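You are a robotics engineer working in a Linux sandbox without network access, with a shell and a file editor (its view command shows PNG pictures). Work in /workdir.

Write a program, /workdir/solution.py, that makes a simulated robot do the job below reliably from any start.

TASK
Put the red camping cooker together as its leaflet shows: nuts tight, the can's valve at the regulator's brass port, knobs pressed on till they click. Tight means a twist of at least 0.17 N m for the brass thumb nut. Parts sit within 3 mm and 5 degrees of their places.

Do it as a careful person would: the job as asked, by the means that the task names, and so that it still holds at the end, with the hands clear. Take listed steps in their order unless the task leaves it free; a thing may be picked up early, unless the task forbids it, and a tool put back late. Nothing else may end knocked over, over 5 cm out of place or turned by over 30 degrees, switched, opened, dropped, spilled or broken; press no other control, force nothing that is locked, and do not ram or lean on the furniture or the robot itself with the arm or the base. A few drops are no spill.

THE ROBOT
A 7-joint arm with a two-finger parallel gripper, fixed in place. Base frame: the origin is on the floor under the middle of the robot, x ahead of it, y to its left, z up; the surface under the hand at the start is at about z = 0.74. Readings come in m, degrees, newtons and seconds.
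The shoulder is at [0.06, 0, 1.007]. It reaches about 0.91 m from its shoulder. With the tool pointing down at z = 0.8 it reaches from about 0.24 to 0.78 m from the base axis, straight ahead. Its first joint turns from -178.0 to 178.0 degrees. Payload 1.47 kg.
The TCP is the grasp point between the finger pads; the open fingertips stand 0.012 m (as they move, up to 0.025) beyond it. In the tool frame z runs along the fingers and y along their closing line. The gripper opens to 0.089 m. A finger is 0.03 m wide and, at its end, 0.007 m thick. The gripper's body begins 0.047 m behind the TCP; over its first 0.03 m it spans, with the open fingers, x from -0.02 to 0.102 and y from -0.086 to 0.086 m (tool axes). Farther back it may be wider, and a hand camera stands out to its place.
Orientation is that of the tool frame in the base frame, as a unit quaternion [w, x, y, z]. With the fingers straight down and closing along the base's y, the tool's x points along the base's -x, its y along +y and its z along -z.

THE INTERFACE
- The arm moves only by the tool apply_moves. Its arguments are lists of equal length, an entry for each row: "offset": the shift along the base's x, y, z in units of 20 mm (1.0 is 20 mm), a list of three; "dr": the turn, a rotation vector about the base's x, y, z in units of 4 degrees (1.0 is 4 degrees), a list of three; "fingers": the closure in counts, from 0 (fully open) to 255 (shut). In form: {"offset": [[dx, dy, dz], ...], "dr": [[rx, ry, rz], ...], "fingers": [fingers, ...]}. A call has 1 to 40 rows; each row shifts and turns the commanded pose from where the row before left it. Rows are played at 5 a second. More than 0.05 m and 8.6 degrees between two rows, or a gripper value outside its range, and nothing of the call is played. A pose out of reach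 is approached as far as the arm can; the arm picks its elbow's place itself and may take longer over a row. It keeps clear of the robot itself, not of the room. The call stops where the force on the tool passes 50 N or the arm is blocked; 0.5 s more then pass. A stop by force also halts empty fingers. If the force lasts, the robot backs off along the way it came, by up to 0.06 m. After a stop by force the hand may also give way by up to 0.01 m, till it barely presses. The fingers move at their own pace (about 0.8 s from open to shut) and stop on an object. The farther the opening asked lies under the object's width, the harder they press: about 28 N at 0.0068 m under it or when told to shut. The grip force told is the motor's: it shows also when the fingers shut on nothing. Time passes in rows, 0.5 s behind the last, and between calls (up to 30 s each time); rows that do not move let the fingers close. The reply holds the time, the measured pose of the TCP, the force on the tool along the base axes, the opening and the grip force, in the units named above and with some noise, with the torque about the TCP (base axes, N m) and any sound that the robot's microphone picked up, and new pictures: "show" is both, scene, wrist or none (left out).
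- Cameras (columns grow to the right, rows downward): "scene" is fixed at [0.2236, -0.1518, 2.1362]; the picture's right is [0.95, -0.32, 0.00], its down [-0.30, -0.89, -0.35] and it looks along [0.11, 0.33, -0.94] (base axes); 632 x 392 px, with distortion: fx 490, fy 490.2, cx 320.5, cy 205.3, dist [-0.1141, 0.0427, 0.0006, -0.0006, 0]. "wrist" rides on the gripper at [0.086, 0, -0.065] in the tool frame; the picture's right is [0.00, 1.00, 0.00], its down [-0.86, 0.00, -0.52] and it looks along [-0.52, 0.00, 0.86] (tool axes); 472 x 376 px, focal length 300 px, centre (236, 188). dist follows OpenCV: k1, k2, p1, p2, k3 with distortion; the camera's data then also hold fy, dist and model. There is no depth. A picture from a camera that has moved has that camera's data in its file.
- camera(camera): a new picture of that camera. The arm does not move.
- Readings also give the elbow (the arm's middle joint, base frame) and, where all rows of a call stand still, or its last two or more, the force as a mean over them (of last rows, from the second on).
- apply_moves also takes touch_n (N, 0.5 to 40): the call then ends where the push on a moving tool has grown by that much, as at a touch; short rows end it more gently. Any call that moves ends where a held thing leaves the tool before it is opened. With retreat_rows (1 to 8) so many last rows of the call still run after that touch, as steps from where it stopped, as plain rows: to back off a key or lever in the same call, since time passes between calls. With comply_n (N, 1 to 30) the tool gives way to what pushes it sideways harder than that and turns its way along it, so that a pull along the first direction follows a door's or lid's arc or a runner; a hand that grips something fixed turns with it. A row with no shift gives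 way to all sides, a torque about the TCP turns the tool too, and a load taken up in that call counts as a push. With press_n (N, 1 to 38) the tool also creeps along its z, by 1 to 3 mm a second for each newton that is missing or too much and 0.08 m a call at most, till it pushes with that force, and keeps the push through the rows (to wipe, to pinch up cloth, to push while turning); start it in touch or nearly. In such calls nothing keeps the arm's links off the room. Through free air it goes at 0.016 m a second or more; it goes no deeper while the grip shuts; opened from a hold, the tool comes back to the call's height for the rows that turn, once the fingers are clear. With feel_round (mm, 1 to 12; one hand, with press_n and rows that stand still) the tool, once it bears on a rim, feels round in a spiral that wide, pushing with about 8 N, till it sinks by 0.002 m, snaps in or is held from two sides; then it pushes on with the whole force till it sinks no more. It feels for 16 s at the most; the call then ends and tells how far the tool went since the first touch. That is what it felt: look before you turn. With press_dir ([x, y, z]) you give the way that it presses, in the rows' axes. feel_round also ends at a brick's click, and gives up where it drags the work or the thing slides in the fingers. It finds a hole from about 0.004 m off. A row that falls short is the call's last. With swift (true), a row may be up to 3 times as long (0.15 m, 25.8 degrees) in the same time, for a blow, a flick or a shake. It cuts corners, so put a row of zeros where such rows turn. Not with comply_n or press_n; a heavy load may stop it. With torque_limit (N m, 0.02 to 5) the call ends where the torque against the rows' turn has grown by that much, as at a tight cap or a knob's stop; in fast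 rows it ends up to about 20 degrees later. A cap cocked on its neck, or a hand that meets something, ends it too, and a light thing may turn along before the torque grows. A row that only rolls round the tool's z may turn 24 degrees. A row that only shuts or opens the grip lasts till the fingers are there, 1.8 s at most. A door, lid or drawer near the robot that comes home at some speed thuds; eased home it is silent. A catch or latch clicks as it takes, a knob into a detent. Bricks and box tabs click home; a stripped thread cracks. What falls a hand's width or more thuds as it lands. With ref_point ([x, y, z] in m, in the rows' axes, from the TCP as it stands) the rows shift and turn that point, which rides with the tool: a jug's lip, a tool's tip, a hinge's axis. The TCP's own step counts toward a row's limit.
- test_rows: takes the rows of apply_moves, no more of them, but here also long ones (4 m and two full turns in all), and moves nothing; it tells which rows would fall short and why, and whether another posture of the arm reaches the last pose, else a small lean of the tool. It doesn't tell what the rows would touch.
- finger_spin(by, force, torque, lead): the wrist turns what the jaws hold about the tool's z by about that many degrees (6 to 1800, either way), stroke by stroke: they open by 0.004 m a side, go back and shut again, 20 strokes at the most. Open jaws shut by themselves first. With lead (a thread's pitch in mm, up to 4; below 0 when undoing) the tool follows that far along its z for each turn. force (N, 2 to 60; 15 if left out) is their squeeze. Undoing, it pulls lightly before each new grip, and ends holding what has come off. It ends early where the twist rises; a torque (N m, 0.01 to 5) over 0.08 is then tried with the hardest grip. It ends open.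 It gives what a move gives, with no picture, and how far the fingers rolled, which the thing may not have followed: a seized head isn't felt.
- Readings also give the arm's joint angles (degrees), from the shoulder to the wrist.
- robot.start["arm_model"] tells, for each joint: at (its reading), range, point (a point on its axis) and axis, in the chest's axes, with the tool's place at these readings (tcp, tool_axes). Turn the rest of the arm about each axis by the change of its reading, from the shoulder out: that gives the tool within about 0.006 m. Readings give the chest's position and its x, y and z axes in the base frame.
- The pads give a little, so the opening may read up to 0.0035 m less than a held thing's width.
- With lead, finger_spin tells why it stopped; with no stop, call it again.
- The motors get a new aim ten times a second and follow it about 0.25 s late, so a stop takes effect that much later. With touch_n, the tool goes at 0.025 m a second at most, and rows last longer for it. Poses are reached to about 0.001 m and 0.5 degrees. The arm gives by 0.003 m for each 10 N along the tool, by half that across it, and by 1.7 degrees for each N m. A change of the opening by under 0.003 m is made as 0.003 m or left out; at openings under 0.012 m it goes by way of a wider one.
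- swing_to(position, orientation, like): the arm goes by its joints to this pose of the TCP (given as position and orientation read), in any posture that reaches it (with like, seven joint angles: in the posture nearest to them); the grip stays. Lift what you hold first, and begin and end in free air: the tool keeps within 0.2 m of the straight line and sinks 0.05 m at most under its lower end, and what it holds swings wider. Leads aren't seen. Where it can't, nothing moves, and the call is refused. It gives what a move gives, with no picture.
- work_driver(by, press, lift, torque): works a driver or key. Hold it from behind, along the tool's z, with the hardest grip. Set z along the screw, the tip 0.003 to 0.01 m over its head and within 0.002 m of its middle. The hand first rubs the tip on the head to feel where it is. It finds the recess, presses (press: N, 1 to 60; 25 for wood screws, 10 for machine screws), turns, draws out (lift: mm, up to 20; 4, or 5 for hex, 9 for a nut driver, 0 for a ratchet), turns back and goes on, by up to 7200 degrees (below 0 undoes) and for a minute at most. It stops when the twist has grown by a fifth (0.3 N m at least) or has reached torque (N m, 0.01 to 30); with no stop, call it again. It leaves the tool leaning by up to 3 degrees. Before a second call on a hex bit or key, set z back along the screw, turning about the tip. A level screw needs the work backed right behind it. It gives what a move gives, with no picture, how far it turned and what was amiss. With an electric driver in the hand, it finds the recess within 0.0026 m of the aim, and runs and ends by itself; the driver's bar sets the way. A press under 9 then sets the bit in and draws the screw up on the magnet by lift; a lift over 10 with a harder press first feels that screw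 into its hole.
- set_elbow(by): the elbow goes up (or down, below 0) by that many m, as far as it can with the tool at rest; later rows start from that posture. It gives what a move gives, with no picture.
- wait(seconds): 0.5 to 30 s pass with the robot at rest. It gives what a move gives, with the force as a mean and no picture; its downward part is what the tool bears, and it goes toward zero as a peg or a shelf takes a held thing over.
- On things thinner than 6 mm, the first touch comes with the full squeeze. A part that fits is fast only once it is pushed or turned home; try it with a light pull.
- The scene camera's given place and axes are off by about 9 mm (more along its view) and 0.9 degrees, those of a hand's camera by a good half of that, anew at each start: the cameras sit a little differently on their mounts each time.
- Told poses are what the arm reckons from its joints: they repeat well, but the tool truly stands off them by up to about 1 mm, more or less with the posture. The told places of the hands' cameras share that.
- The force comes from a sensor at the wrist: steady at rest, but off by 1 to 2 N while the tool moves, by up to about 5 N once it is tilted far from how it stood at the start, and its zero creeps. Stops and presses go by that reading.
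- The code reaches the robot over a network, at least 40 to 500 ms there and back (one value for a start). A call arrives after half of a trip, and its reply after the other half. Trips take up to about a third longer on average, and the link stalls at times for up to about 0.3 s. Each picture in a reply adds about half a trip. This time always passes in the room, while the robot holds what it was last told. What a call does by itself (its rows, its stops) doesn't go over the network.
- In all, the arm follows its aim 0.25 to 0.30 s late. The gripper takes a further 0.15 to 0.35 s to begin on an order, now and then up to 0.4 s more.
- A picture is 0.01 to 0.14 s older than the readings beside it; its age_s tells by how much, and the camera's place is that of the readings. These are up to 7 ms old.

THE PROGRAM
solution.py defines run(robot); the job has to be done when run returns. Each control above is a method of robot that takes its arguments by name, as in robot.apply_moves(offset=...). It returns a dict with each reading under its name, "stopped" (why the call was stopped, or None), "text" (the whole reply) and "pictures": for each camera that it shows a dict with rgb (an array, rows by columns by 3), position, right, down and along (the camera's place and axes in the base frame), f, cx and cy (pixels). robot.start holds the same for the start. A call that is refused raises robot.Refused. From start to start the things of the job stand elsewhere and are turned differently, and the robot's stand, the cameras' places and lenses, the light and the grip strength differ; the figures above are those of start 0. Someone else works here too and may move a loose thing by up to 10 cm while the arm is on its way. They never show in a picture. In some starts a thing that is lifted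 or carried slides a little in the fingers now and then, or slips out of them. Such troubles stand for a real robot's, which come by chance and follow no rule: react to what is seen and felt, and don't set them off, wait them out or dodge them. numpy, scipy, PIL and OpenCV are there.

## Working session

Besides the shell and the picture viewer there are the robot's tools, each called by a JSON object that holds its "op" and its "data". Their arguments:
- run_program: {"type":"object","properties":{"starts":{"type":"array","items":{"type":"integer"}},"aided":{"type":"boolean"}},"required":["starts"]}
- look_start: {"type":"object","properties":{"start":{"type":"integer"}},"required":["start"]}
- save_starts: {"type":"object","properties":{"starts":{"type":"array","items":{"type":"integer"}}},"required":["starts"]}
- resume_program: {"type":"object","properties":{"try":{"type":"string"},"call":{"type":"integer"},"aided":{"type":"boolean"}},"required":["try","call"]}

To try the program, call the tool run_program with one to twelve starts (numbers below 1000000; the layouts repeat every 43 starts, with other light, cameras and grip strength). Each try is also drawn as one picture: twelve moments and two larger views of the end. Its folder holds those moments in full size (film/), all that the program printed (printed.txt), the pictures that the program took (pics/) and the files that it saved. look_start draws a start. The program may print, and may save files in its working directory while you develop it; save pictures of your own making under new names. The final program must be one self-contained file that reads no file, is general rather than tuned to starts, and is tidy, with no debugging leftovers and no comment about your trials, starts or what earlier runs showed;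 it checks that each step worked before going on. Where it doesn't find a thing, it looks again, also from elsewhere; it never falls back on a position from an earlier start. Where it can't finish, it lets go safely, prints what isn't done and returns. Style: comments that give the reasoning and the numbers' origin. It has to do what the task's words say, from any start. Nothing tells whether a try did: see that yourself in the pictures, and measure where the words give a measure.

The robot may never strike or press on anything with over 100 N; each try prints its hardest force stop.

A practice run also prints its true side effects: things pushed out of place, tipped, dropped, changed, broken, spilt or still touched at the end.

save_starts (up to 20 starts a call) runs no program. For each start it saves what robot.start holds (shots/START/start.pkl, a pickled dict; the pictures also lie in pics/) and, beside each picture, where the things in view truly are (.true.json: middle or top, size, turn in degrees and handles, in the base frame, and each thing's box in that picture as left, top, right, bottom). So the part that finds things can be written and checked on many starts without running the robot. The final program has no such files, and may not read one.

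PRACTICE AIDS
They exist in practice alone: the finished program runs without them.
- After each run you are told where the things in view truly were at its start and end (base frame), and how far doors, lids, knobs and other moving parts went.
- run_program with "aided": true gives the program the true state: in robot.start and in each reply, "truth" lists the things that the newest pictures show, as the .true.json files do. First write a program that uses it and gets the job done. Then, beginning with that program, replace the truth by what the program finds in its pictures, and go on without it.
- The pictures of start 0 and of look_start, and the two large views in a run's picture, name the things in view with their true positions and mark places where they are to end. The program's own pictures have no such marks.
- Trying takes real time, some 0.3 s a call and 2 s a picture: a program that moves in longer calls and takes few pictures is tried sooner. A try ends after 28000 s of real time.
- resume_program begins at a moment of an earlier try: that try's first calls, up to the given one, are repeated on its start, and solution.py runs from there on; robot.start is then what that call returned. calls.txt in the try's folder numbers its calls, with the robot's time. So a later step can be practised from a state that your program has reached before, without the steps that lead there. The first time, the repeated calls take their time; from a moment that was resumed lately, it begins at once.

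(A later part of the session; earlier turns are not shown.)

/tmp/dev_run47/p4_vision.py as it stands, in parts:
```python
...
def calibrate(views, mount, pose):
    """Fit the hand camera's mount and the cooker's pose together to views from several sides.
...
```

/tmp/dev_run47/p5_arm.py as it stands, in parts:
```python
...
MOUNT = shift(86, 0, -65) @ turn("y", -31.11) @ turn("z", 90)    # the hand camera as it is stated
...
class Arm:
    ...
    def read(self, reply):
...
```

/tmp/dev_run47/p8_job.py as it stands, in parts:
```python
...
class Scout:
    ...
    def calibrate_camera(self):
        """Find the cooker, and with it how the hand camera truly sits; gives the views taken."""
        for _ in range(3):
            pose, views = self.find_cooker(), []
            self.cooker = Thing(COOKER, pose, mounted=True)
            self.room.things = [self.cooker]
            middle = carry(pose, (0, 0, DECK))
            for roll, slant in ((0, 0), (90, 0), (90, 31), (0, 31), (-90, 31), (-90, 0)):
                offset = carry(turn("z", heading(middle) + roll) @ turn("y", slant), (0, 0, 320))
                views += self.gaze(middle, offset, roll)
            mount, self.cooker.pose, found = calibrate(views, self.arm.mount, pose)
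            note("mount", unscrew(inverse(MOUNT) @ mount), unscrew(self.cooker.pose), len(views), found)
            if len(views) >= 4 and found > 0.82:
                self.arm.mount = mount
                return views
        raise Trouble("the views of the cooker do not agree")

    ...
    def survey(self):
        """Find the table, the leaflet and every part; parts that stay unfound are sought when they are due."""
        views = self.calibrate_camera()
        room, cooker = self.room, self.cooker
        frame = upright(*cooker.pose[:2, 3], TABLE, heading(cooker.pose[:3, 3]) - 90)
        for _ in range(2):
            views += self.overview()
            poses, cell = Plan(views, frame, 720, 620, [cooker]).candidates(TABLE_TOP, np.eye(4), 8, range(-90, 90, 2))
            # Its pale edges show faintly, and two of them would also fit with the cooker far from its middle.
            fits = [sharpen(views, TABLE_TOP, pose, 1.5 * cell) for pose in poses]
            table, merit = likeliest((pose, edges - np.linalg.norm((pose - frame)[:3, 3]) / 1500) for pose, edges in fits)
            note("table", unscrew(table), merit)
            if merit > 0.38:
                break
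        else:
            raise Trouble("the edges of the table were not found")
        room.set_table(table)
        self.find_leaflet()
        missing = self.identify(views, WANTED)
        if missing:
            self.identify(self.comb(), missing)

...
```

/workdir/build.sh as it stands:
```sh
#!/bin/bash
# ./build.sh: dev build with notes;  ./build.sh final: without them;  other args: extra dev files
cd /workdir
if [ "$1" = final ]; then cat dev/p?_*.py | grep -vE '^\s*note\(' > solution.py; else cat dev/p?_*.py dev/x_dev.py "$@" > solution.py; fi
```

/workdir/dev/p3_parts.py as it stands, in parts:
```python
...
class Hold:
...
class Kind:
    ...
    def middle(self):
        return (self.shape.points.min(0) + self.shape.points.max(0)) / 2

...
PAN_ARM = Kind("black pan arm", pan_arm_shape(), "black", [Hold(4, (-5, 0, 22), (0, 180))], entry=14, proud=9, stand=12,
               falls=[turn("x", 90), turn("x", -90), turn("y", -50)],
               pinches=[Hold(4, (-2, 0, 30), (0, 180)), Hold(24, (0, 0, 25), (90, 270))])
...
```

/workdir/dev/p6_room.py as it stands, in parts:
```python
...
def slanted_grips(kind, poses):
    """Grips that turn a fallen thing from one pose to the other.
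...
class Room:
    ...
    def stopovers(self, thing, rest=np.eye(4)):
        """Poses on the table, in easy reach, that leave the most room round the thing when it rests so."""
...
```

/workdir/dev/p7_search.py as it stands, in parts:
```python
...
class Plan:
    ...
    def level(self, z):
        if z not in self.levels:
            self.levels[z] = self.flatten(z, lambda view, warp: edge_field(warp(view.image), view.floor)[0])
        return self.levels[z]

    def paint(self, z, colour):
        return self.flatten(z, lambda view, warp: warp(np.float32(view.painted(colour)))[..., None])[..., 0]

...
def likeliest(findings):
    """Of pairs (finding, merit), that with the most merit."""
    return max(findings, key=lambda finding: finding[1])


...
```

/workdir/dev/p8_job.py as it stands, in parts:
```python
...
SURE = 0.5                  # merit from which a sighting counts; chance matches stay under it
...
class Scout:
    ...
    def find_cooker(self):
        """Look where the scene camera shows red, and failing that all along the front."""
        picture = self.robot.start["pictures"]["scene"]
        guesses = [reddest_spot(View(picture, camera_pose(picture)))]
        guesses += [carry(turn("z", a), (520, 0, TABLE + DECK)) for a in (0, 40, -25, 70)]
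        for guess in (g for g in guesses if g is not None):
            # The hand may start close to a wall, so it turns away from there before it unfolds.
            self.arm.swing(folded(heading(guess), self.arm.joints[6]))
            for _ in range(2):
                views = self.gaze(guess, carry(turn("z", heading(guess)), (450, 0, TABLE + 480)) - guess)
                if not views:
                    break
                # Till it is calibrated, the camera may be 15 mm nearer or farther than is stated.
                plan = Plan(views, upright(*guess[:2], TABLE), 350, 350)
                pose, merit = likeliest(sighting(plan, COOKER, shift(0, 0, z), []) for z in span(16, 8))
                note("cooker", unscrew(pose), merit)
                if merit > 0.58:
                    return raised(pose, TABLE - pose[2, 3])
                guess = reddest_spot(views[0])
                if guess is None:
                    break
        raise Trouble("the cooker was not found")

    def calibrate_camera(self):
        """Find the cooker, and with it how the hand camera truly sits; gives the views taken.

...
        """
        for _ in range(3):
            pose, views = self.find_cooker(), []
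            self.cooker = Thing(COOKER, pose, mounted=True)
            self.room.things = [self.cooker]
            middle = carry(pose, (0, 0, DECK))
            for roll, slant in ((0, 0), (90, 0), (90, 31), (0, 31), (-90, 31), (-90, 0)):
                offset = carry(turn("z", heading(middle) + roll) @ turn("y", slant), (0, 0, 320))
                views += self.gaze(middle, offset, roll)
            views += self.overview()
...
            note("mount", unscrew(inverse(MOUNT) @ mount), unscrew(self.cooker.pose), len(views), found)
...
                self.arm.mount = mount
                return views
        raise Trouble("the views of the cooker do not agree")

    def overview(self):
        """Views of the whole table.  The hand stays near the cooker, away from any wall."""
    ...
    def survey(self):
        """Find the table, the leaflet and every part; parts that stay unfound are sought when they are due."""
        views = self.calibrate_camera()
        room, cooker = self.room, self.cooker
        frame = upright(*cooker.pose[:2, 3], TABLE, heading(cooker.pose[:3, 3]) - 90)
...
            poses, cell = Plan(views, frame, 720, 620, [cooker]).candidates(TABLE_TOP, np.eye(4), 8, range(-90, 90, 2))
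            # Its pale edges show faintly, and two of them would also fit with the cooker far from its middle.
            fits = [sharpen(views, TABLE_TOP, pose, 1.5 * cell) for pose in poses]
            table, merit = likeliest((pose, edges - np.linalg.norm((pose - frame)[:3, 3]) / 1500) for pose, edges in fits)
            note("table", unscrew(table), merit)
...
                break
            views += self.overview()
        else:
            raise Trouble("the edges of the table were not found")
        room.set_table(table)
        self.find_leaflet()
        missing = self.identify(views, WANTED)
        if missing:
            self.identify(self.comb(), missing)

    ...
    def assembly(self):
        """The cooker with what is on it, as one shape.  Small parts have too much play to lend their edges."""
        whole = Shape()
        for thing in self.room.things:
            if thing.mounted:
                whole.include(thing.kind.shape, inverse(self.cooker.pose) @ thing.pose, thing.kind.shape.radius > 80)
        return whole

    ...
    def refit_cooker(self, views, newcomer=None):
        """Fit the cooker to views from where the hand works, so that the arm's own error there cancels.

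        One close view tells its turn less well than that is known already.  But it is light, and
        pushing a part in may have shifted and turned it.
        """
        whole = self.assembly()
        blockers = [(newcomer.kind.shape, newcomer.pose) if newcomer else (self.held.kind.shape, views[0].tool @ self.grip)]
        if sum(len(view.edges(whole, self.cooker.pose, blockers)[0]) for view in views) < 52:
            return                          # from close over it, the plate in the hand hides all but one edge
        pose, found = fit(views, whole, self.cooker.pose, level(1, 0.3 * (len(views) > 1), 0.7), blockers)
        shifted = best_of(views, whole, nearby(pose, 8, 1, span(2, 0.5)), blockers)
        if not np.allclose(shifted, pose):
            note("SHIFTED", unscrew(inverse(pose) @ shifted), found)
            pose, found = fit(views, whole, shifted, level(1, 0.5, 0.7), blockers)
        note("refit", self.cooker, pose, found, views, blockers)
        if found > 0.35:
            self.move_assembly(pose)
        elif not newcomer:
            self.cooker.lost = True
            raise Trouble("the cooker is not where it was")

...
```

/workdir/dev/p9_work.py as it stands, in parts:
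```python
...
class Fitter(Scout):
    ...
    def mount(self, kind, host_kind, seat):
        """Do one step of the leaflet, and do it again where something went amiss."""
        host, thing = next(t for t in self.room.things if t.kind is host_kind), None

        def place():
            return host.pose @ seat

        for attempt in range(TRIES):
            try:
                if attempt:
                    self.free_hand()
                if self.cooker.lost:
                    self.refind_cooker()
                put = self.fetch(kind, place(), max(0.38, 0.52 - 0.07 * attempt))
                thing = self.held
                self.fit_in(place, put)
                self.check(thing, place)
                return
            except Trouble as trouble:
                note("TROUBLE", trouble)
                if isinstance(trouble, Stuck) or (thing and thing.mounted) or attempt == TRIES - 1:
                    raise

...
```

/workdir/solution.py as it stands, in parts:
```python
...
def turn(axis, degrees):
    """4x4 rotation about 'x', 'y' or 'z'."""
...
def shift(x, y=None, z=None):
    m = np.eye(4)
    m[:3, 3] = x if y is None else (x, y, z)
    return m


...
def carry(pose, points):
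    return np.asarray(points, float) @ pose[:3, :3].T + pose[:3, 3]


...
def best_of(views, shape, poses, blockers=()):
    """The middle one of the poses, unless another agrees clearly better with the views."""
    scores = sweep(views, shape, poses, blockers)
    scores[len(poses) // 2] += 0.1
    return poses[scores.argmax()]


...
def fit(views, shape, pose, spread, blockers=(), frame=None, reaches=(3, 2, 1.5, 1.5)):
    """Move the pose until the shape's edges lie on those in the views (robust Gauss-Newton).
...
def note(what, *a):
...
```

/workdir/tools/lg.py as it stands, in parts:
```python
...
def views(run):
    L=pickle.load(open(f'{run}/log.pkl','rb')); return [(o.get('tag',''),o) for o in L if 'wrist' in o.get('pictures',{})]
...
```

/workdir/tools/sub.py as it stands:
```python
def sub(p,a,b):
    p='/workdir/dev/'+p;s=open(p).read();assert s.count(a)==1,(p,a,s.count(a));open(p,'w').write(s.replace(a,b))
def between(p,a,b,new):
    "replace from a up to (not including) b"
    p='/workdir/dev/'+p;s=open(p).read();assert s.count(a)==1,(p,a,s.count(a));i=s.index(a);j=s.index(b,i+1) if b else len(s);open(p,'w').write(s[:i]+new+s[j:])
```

```bash
cd /workdir; cat > /tmp/e.py <<'EOF'
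exec(open('/workdir/tools/sub.py').read())
sub('p8_job.py','''        """Find the cooker, and with it how the hand camera truly sits; gives the views taken."""
''','''        """Find the cooker, and with it how the hand camera truly sits; gives the views taken.

        Views that are aimed at the cooker cannot tell its turn from the camera's roll; the overview can.
        """
''')
sub('p8_job.py','''            mount, self.cooker.pose, found = calibrate(views, self.arm.mount, pose)
''','''            views += self.overview()
            mount, self.cooker.pose, found = calibrate(views, MOUNT, pose)
''')
sub('p8_job.py','if len(views) >= 4 and found > 0.82:','if len(views) >= 8 and found > 0.72:')
sub('p8_job.py','''        for _ in range(2):
            views += self.overview()
            poses, cell''','''        for least in (SURE, 0.38):
            poses, cell''')
sub('p8_job.py','''            if merit > 0.38:
                break
        else:''','''            if merit > least:
                break
            views += self.overview()
        else:''')
EOF
python3 /tmp/e.py; sed -n '/def calibrate_camera/,/def identify/p' dev/p8_job.py; grep -h " mount " runs/0[345]*_start*/notes.txt | awk '{print $(NF-1)}' | sort | uniq -c
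```

```text
    def calibrate_camera(self):
        """Find the cooker, and with it how the hand camera truly sits; gives the views taken.

        Views that are aimed at the cooker cannot tell its turn from the camera's roll; the overview can.
        """
        for _ in range(3):
            pose, views = self.find_cooker(), []
            self.cooker = Thing(COOKER, pose, mounted=True)
            self.room.things = [self.cooker]
            middle = carry(pose, (0, 0, DECK))
            for roll, slant in ((0, 0), (90, 0), (90, 31), (0, 31), (-90, 31), (-90, 0)):
                offset = carry(turn("z", heading(middle) + roll) @ turn("y", slant), (0, 0, 320))
                views += self.gaze(middle, offset, roll)
            views += self.overview()
            mount, self.cooker.pose, found = calibrate(views, MOUNT, pose)
            note("mount", unscrew(inverse(MOUNT) @ mount), unscrew(self.cooker.pose), len(views), found)
            if len(views) >= 8 and found > 0.72:
                self.arm.mount = mount
                return views
        raise Trouble("the views of the cooker do not agree")

    def overview(self):
        """Views of the whole table.  The hand stays near the cooker, away from any wall."""
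        frame = upright(*self.cooker.pose[:2, 3], TABLE, heading(self.cooker.pose[:3, 3]))
        views = []
        for ahead, left in ((-1, -1), (1, -1), (1, 0), (1, 1), (-1, 1), (-1, 0)):
            target = carry(frame, (-20 + 130 * ahead, 290 * left, 0))
            views += self.gaze(target, carry(frame, (-40 + 80 * ahead, 220 * left, 420)) - target)
        return views

    def comb(self):
        """Nearer views of the table, tile by tile."""
        tiles = [(x, y) for x in (-330, -110, 110, 330) for y in (-260, -60, 140) if y < 0 or abs(x) > 200]
        return [view for x, y in tiles for view in self.gaze(carry(self.room.table, (x, y, 0)), (0, 0, 330))]

    def find_leaflet(self):
        """It stands behind the cooker, where the hand and the forearm have to keep clear of it."""
        table, views = self.room.table, []
        for places in (((-110, 90), (70, -90)), ((-200, -90), (-20, 90), (160, 90))):
            for x, roll in places:
                target = carry(table, (x / 2, 210, 110))
                views += self.gaze(target, carry(table, (x, -130, 450)) - target, roll)
            if views:
                plan = Plan(views, table @ shift(0, TABLE_Y / 2, 0), TABLE_X, TABLE_Y / 2, [self.cooker])
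                pose, edges = sighting(plan, LEAFLET, np.eye(4), [self.cooker], range(-20, 21, 2))
                pose, ink = on_print(views, pose, hiding([self.cooker], pose))
                note("leaflet", unscrew(inverse(table) @ pose), edges, ink, len(views))
                if min(edges, ink) > 0.35:
                    self.room.things.append(Thing(LEAFLET, pose))
                    return
        raise Trouble("the leaflet was not found")

    def survey(self):
        """Find the table, the leaflet and every part; parts that stay unfound are sought when they are due."""
        views = self.calibrate_camera()
        room, cooker = self.room, self.cooker
        frame = upright(*cooker.pose[:2, 3], TABLE, heading(cooker.pose[:3, 3]) - 90)
        for least in (SURE, 0.38):
            poses, cell = Plan(views, frame, 720, 620, [cooker]).candidates(TABLE_TOP, np.eye(4), 8, range(-90, 90, 2))
            # Its pale edges show faintly, and two of them would also fit with the cooker far from its middle.
            fits = [sharpen(views, TABLE_TOP, pose, 1.5 * cell) for pose in poses]
            table, merit = likeliest((pose, edges - np.linalg.norm((pose - frame)[:3, 3]) / 1500) for pose, edges in fits)
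            note("table", unscrew(table), merit)
            if merit > least:
                break
            views += self.overview()
        else:
            raise Trouble("the edges of the table were not found")
        room.set_table(table)
        self.find_leaflet()
        missing = self.identify(views, WANTED)
        if missing:
            self.identify(self.comb(), missing)

    def identify(self, views, kinds, frame=None, half=(TABLE_X + 25, TABLE_Y + 25), fallen=False):
     95 6
```

```bash
cd /workdir; ./build.sh final; wc solution.py; python3 -m pyflakes solution.py 2>&1 | head; python3 - <<'EOF'
import ast,re,collections
src=open('/workdir/solution.py').read();t=ast.parse(src)
names=collections.Counter(re.findall(r'\b\w+\b',src))
for n in ast.walk(t):
    if isinstance(n,(ast.FunctionDef,ast.ClassDef)) and names[n.name]<2: print('unused def',n.name)
    if isinstance(n,ast.Assign):
        for x in ast.walk(n):
            if isinstance(x,ast.Name) and isinstance(x.ctx,ast.Store) and names[x.id]<2: print('unused name',x.id,x.lineno)
    if isinstance(n,(ast.Import,ast.ImportFrom)):
        for a in n.names:
            if names[(a.asname or a.name).split('.')[0]]<2: print('unused import',a.name)
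for f in ast.walk(t):
    if isinstance(f,ast.FunctionDef):
        st={x.id for x in ast.walk(f) if isinstance(x,ast.Name) and isinstance(x.ctx,ast.Store)}|{a.arg for a in f.args.args}
        ld={x.id for x in ast.walk(f) if isinstance(x,ast.Name) and isinstance(x.ctx,ast.Load)}
        if st-ld-{'_','self'}: print('unused local',f.name,st-ld-{'_','self'})
print([(i+1,len(l)) for i,l in enumerate(src.splitlines()) if len(l)>120])
print([l for l in src.splitlines() if re.search(r'note\(|truth|open\(|start \d|trial|debug|pickle|locals',l)])
EOF
cat dev/p2_shape.py
```

```text
 2008 12844 99655 solution.py
python3.13: No module named pyflakes
unused def run
unused local follow {'found'}
[(435, 121), (1104, 122), (1266, 122), (1324, 123), (1341, 121), (1545, 122), (1703, 124), (1759, 123), (1904, 122)]
[]


class Shape:
    """A thing in its own frame: solids that hide, and edges that pictures show."""

    def __init__(self, spacing=2.0):
        self.spacing = spacing
        self.solids = []        # (frame, low corner, high corner, radius or None, +1 or -1 for a hole)
        self.barrels = []       # (frame, radius, z0, z1): their outline depends on the eye
        self.points = np.zeros((0, 3))
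        self.tangents = np.zeros((0, 3))

    def add(self, points, tangents, frame):
        self.points = np.vstack([self.points, carry(frame, points)])
        self.tangents = np.vstack([self.tangents, tangents @ frame[:3, :3].T])

    def line(self, a, b, frame=np.eye(4)):
        a, b = np.array(a, float), np.array(b, float)
        length = np.linalg.norm(b - a)
        n = max(1, round(length / self.spacing))
        self.add(a + np.outer((np.arange(n) + 0.5) / n, b - a), np.tile((b - a) / length, (n, 1)), frame)

    def loop(self, corners, frame=np.eye(4)):
        for a, b in zip(corners, corners[1:] + corners[:1]):
            self.line(a, b, frame)

    def rectangle(self, x0, x1, y0, y1, z, frame=np.eye(4)):
        self.loop([(x0, y0, z), (x1, y0, z), (x1, y1, z), (x0, y1, z)], frame)

    def circle(self, r, z, frame=np.eye(4)):
        a = np.linspace(0, 2 * np.pi, max(12, round(2 * np.pi * r / self.spacing)), endpoint=False)
        self.add(np.c_[r * np.cos(a), r * np.sin(a), 0 * a + z], np.c_[-np.sin(a), np.cos(a), 0 * a], frame)

    def block(self, x0, x1, y0, y1, z0, z1, frame=np.eye(4), sign=1, edges="top foot side"):
        self.solids.append((frame, np.array([x0, y0, z0], float), np.array([x1, y1, z1], float), None, sign))
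        for name, z in (("foot", z0), ("top", z1)):
            if name in edges:
                self.rectangle(x0, x1, y0, y1, z, frame)
        if "side" in edges:
            for x, y in ((x0, y0), (x1, y0), (x1, y1), (x0, y1)):
                self.line((x, y, z0), (x, y, z1), frame)

    def drum(self, r, z0, z1, frame=np.eye(4), sign=1, edges="top foot side"):
        self.solids.append((frame, np.array([-r, -r, z0], float), np.array([r, r, z1], float), r, sign))
        for name, z in (("foot", z0), ("top", z1)):
            if name in edges:
                self.circle(r, z, frame)
        if "side" in edges:
            self.barrels.append((frame, r, z0, z1))

    def include(self, other, pose, with_edges=True):
        self.solids += [(pose @ frame, *sizes) for frame, *sizes in other.solids]
        if with_edges:
            self.add(other.points, other.tangents, pose)
            self.barrels += [(pose @ frame, *sizes) for frame, *sizes in other.barrels]

    def hides(self, points, eye):
        """Which of the points have more than a graze of material between them and the eye."""
        material = np.zeros(len(points))
        for frame, low, high, r, sign in self.solids:
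            back = inverse(frame)
            p = carry(back, points)
            d = carry(back, eye) - p
            length = np.linalg.norm(d, axis=1)
            d = d / length[:, None] + 1e-9
            a, b = (low - p) / d, (high - p) / d
            enter = np.maximum(np.minimum(a, b).max(1), 0)
            leave = np.minimum(np.maximum(a, b).min(1), length)
            if r is not None:
                dd, pd = (d[:, :2] ** 2).sum(1), (p[:, :2] * d[:, :2]).sum(1)
                root = np.sqrt(np.maximum(pd ** 2 - dd * ((p[:, :2] ** 2).sum(1) - r * r), 0))
                enter, leave = np.maximum(enter, (-pd - root) / dd), np.minimum(leave, (-pd + root) / dd)
            material += sign * np.maximum(leave - enter, 0)
        return material > 0.5

    def distance(self, points):
        """How far, up to 30 mm, the nearest of the points lies outside the solids; below 0 inside."""
        points, least = points[((points > self.box[0] - 30) & (points < self.box[1] + 30)).all(1)], 30.0
        for frame, low, high, r, sign in self.solids:
            if sign > 0:
                p = carry(inverse(frame), points)
                gaps = np.maximum(low - p, p - high).max(1)
                least = (gaps if r is None else np.maximum(gaps, np.hypot(p[:, 0], p[:, 1]) - r)).min(initial=least)
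        return least

    def edges(self, eye):
        """Points and tangents of the edges and outlines that an eye at this place sees."""
        outline = Shape(self.spacing)
        for frame, r, z0, z1 in self.barrels:
            e = carry(inverse(frame), eye)
            if np.hypot(e[0], e[1]) > 1.2 * r:
                for side in (-1, 1):
                    a = np.arctan2(e[1], e[0]) + side * np.arccos(r / np.hypot(e[0], e[1]))
                    outline.line((r * np.cos(a), r * np.sin(a), z0), (r * np.cos(a), r * np.sin(a), z1), frame)
        points = np.vstack([self.points, outline.points])
        tangents = np.vstack([self.tangents, outline.tangents])
        seen = ~self.hides(points, eye)
        return points[seen], tangents[seen]

    @cached_property
    def radius(self):
        return float(np.hypot(self.points[:, 0], self.points[:, 1]).max())

    @cached_property
    def box(self):
        return np.array([self.skin.min(0), self.skin.max(0)])

    @cached_property
    def skin(self):
        """Points all over the surface, 5 mm apart, to keep the hand away from."""
        faces = [self.points]
        for frame, low, high, r, sign in self.solids:
            axes = [np.linspace(a, b, int((b - a) / 5) + 2) for a, b in zip(low, high)]
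            p = np.stack(np.meshgrid(*axes, indexing="ij"), -1).reshape(-1, 3)
            p = p[((p == low) | (p == high)).any(1)]
            if r is not None:
                p[:, :2] *= np.minimum(1, r / (np.hypot(p[:, 0], p[:, 1]) + 1e-9))[:, None]
            if sign > 0:
                faces.append(carry(frame, p))
        points = np.vstack(faces)
        for frame, low, high, r, sign in self.solids:
            if sign < 0:
                p = carry(inverse(frame), points)
                hollow = ((p > low + (0.1, 0.1, -0.1)) & (p < high - (0.1, 0.1, -0.1))).all(1)
                points = points[~(hollow & (r is None or np.hypot(p[:, 0], p[:, 1]) < r - 0.1))]
        return points
```

```bash
cd /workdir; awk 'length>120{print FILENAME":"FNR": "$0}' dev/p?_*.py | grep -v "note("
```

```text
dev/p3_parts.py:233:                 falls=[turn("y", lean) for lean in (*leans, 180)], pinches=[Hold(width, (0, 0, pinch), (0, 180))] + ends)
dev/p6_room.py:224:             grips, ends = slanted_grips(kind, (now, then)), [seat] * (kind is PAN_ARM) + list(self.stopovers(thing, then))
dev/p7_search.py:95:         merit = np.max([blur(np.linalg.norm(self.level(z), axis=2)) * np.minimum(1, 0.1 + 8 * blur(self.paint(z, colour)))
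dev/p7_search.py:153:             pose, found = fit(views, kind.shape, pose, np.full(6, 5.0), blockers, shift(carry(pose, kind.middle)), reaches)
dev/p7_search.py:170:     """Poses of a pan arm that has tipped in its own plane, as it does in a socket; the given one comes in the middle."""
dev/p8_job.py:153:             table, merit = likeliest((pose, edges - np.linalg.norm((pose - frame)[:3, 3]) / 1500) for pose, edges in fits)
dev/p8_job.py:318:         blockers = [(newcomer.kind.shape, newcomer.pose) if newcomer else (self.held.kind.shape, views[0].tool @ self.grip)]
dev/p9_work.py:35:         pose, found = fit([view], kind.shape, best_of([view], kind.shape, poses), spread, (), pads, (5, 4, 3, 2, 1.5, 1.5))
dev/p9_work.py:191:         # The guard slides its last 5 mm down the collar by itself; lower, the finger inside it would meet the burner top.
```

```bash
cd /workdir; cat > /tmp/e.py <<'EOF'
exec(open('/workdir/tools/sub.py').read())
sub('p3_parts.py','''                falls=[turn("y", lean) for lean in (*leans, 180)], pinches=[Hold(width, (0, 0, pinch), (0, 180))] + ends)
''','''                falls=[turn("y", lean) for lean in (*leans, 180)],
                pinches=[Hold(width, (0, 0, pinch), (0, 180))] + ends)
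''')
sub('p6_room.py','''            grips, ends = slanted_grips(kind, (now, then)), [seat] * (kind is PAN_ARM) + list(self.stopovers(thing, then))
''','''            grips = slanted_grips(kind, (now, then))
            ends = [seat] * (kind is PAN_ARM) + list(self.stopovers(thing, then))
''')
sub('p7_search.py','''        merit = np.max([blur(np.linalg.norm(self.level(z), axis=2)) * np.minimum(1, 0.1 + 8 * blur(self.paint(z, colour)))
                        for z in (4, 12, 20)], axis=0)
''','''        merit = np.max([blur(np.linalg.norm(self.level(z), axis=2))
                        * np.minimum(1, 0.1 + 8 * blur(self.paint(z, colour))) for z in (4, 12, 20)], axis=0)
''')
sub('p7_search.py','''            pose, found = fit(views, kind.shape, pose, np.full(6, 5.0), blockers, shift(carry(pose, kind.middle)), reaches)
''','''            middle = shift(carry(pose, kind.middle))
            pose, found = fit(views, kind.shape, pose, np.full(6, 5.0), blockers, middle, reaches)
''')
sub('p7_search.py','''Poses of a pan arm that has tipped in its own plane, as it does in a socket; the given one comes in the middle.''',
'''Poses of a pan arm tipped in its own plane, as in a socket; the given one comes in the middle.''')
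sub('p8_job.py','''            table, merit = likeliest((pose, edges - np.linalg.norm((pose - frame)[:3, 3]) / 1500) for pose, edges in fits)
''','''            table, merit = likeliest((pose, edges - np.linalg.norm((pose - frame)[:3, 3]) / 1500)
                                     for pose, edges in fits)
''')
sub('p8_job.py','''        whole = self.assembly()
        blockers = [(newcomer.kind.shape, newcomer.pose) if newcomer else (self.held.kind.shape, views[0].tool @ self.grip)]
''','''        whole, part = self.assembly(), newcomer or self.held
        blockers = [(part.kind.shape, part.pose if newcomer else views[0].tool @ self.grip)]
''')
sub('p9_work.py','''        pose, found = fit([view], kind.shape, best_of([view], kind.shape, poses), spread, (), pads, (5, 4, 3, 2, 1.5, 1.5))
        note("held", thing, pose, found, [view], ())
''','''        pose, _ = fit([view], kind.shape, best_of([view], kind.shape, poses), spread, (), pads, (5, 4, 3, 2, 1.5, 1.5))
        note("held", thing, pose, _, [view], ())
''')
sub('p9_work.py','''        # The guard slides its last 5 mm down the collar by itself; lower, the finger inside it would meet the burner top.
''','''        # The guard slides its last 5 mm by itself; any lower, the finger inside it would meet the burner top.
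''')
sub('p9_work.py','''    except Trouble as trouble:
        print(f"Stopped because''','''    except (Trouble, robot.Refused) as trouble:
        print(f"Stopped because''')
sub('p9_work.py','''    except Trouble as trouble:
        print(f"The hand could''','''    except (Trouble, robot.Refused) as trouble:
        print(f"The hand could''')
EOF
python3 /tmp/e.py; ./build.sh final; awk 'length>120' solution.py; python3 -c "import solution" && echo ok; rm -rf /tmp/dev_v57; cp -r dev /tmp/dev_v57; cp solution.py /tmp/solution_v57.py; tail -22 solution.py
```

```text
ok
            self.free_hand()
        except Trouble:
            if self.held:
                arm.move(raised(arm.tool, TABLE - arm.tool[2, 3]), step=5, touch_n=TOUCH)
                self.let_go()
        self.travel(arm.forward(folded(arm.joints[0], arm.joints[6])[None])[0][0])


def run(robot):
    fitter, done = Fitter(robot), 0
    try:
        fitter.survey()
        for step in STEPS:
            fitter.mount(*step)
            done += 1
        print("The cooker is put together.")
    except (Trouble, robot.Refused) as trouble:
        print(f"Stopped because {trouble}. Not done:", ", ".join(kind.name for kind, _, _ in STEPS[done:]))
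    try:
        fitter.withdraw()
    except (Trouble, robot.Refused) as trouble:
        print(f"The hand could not be drawn back: {trouble}")
```

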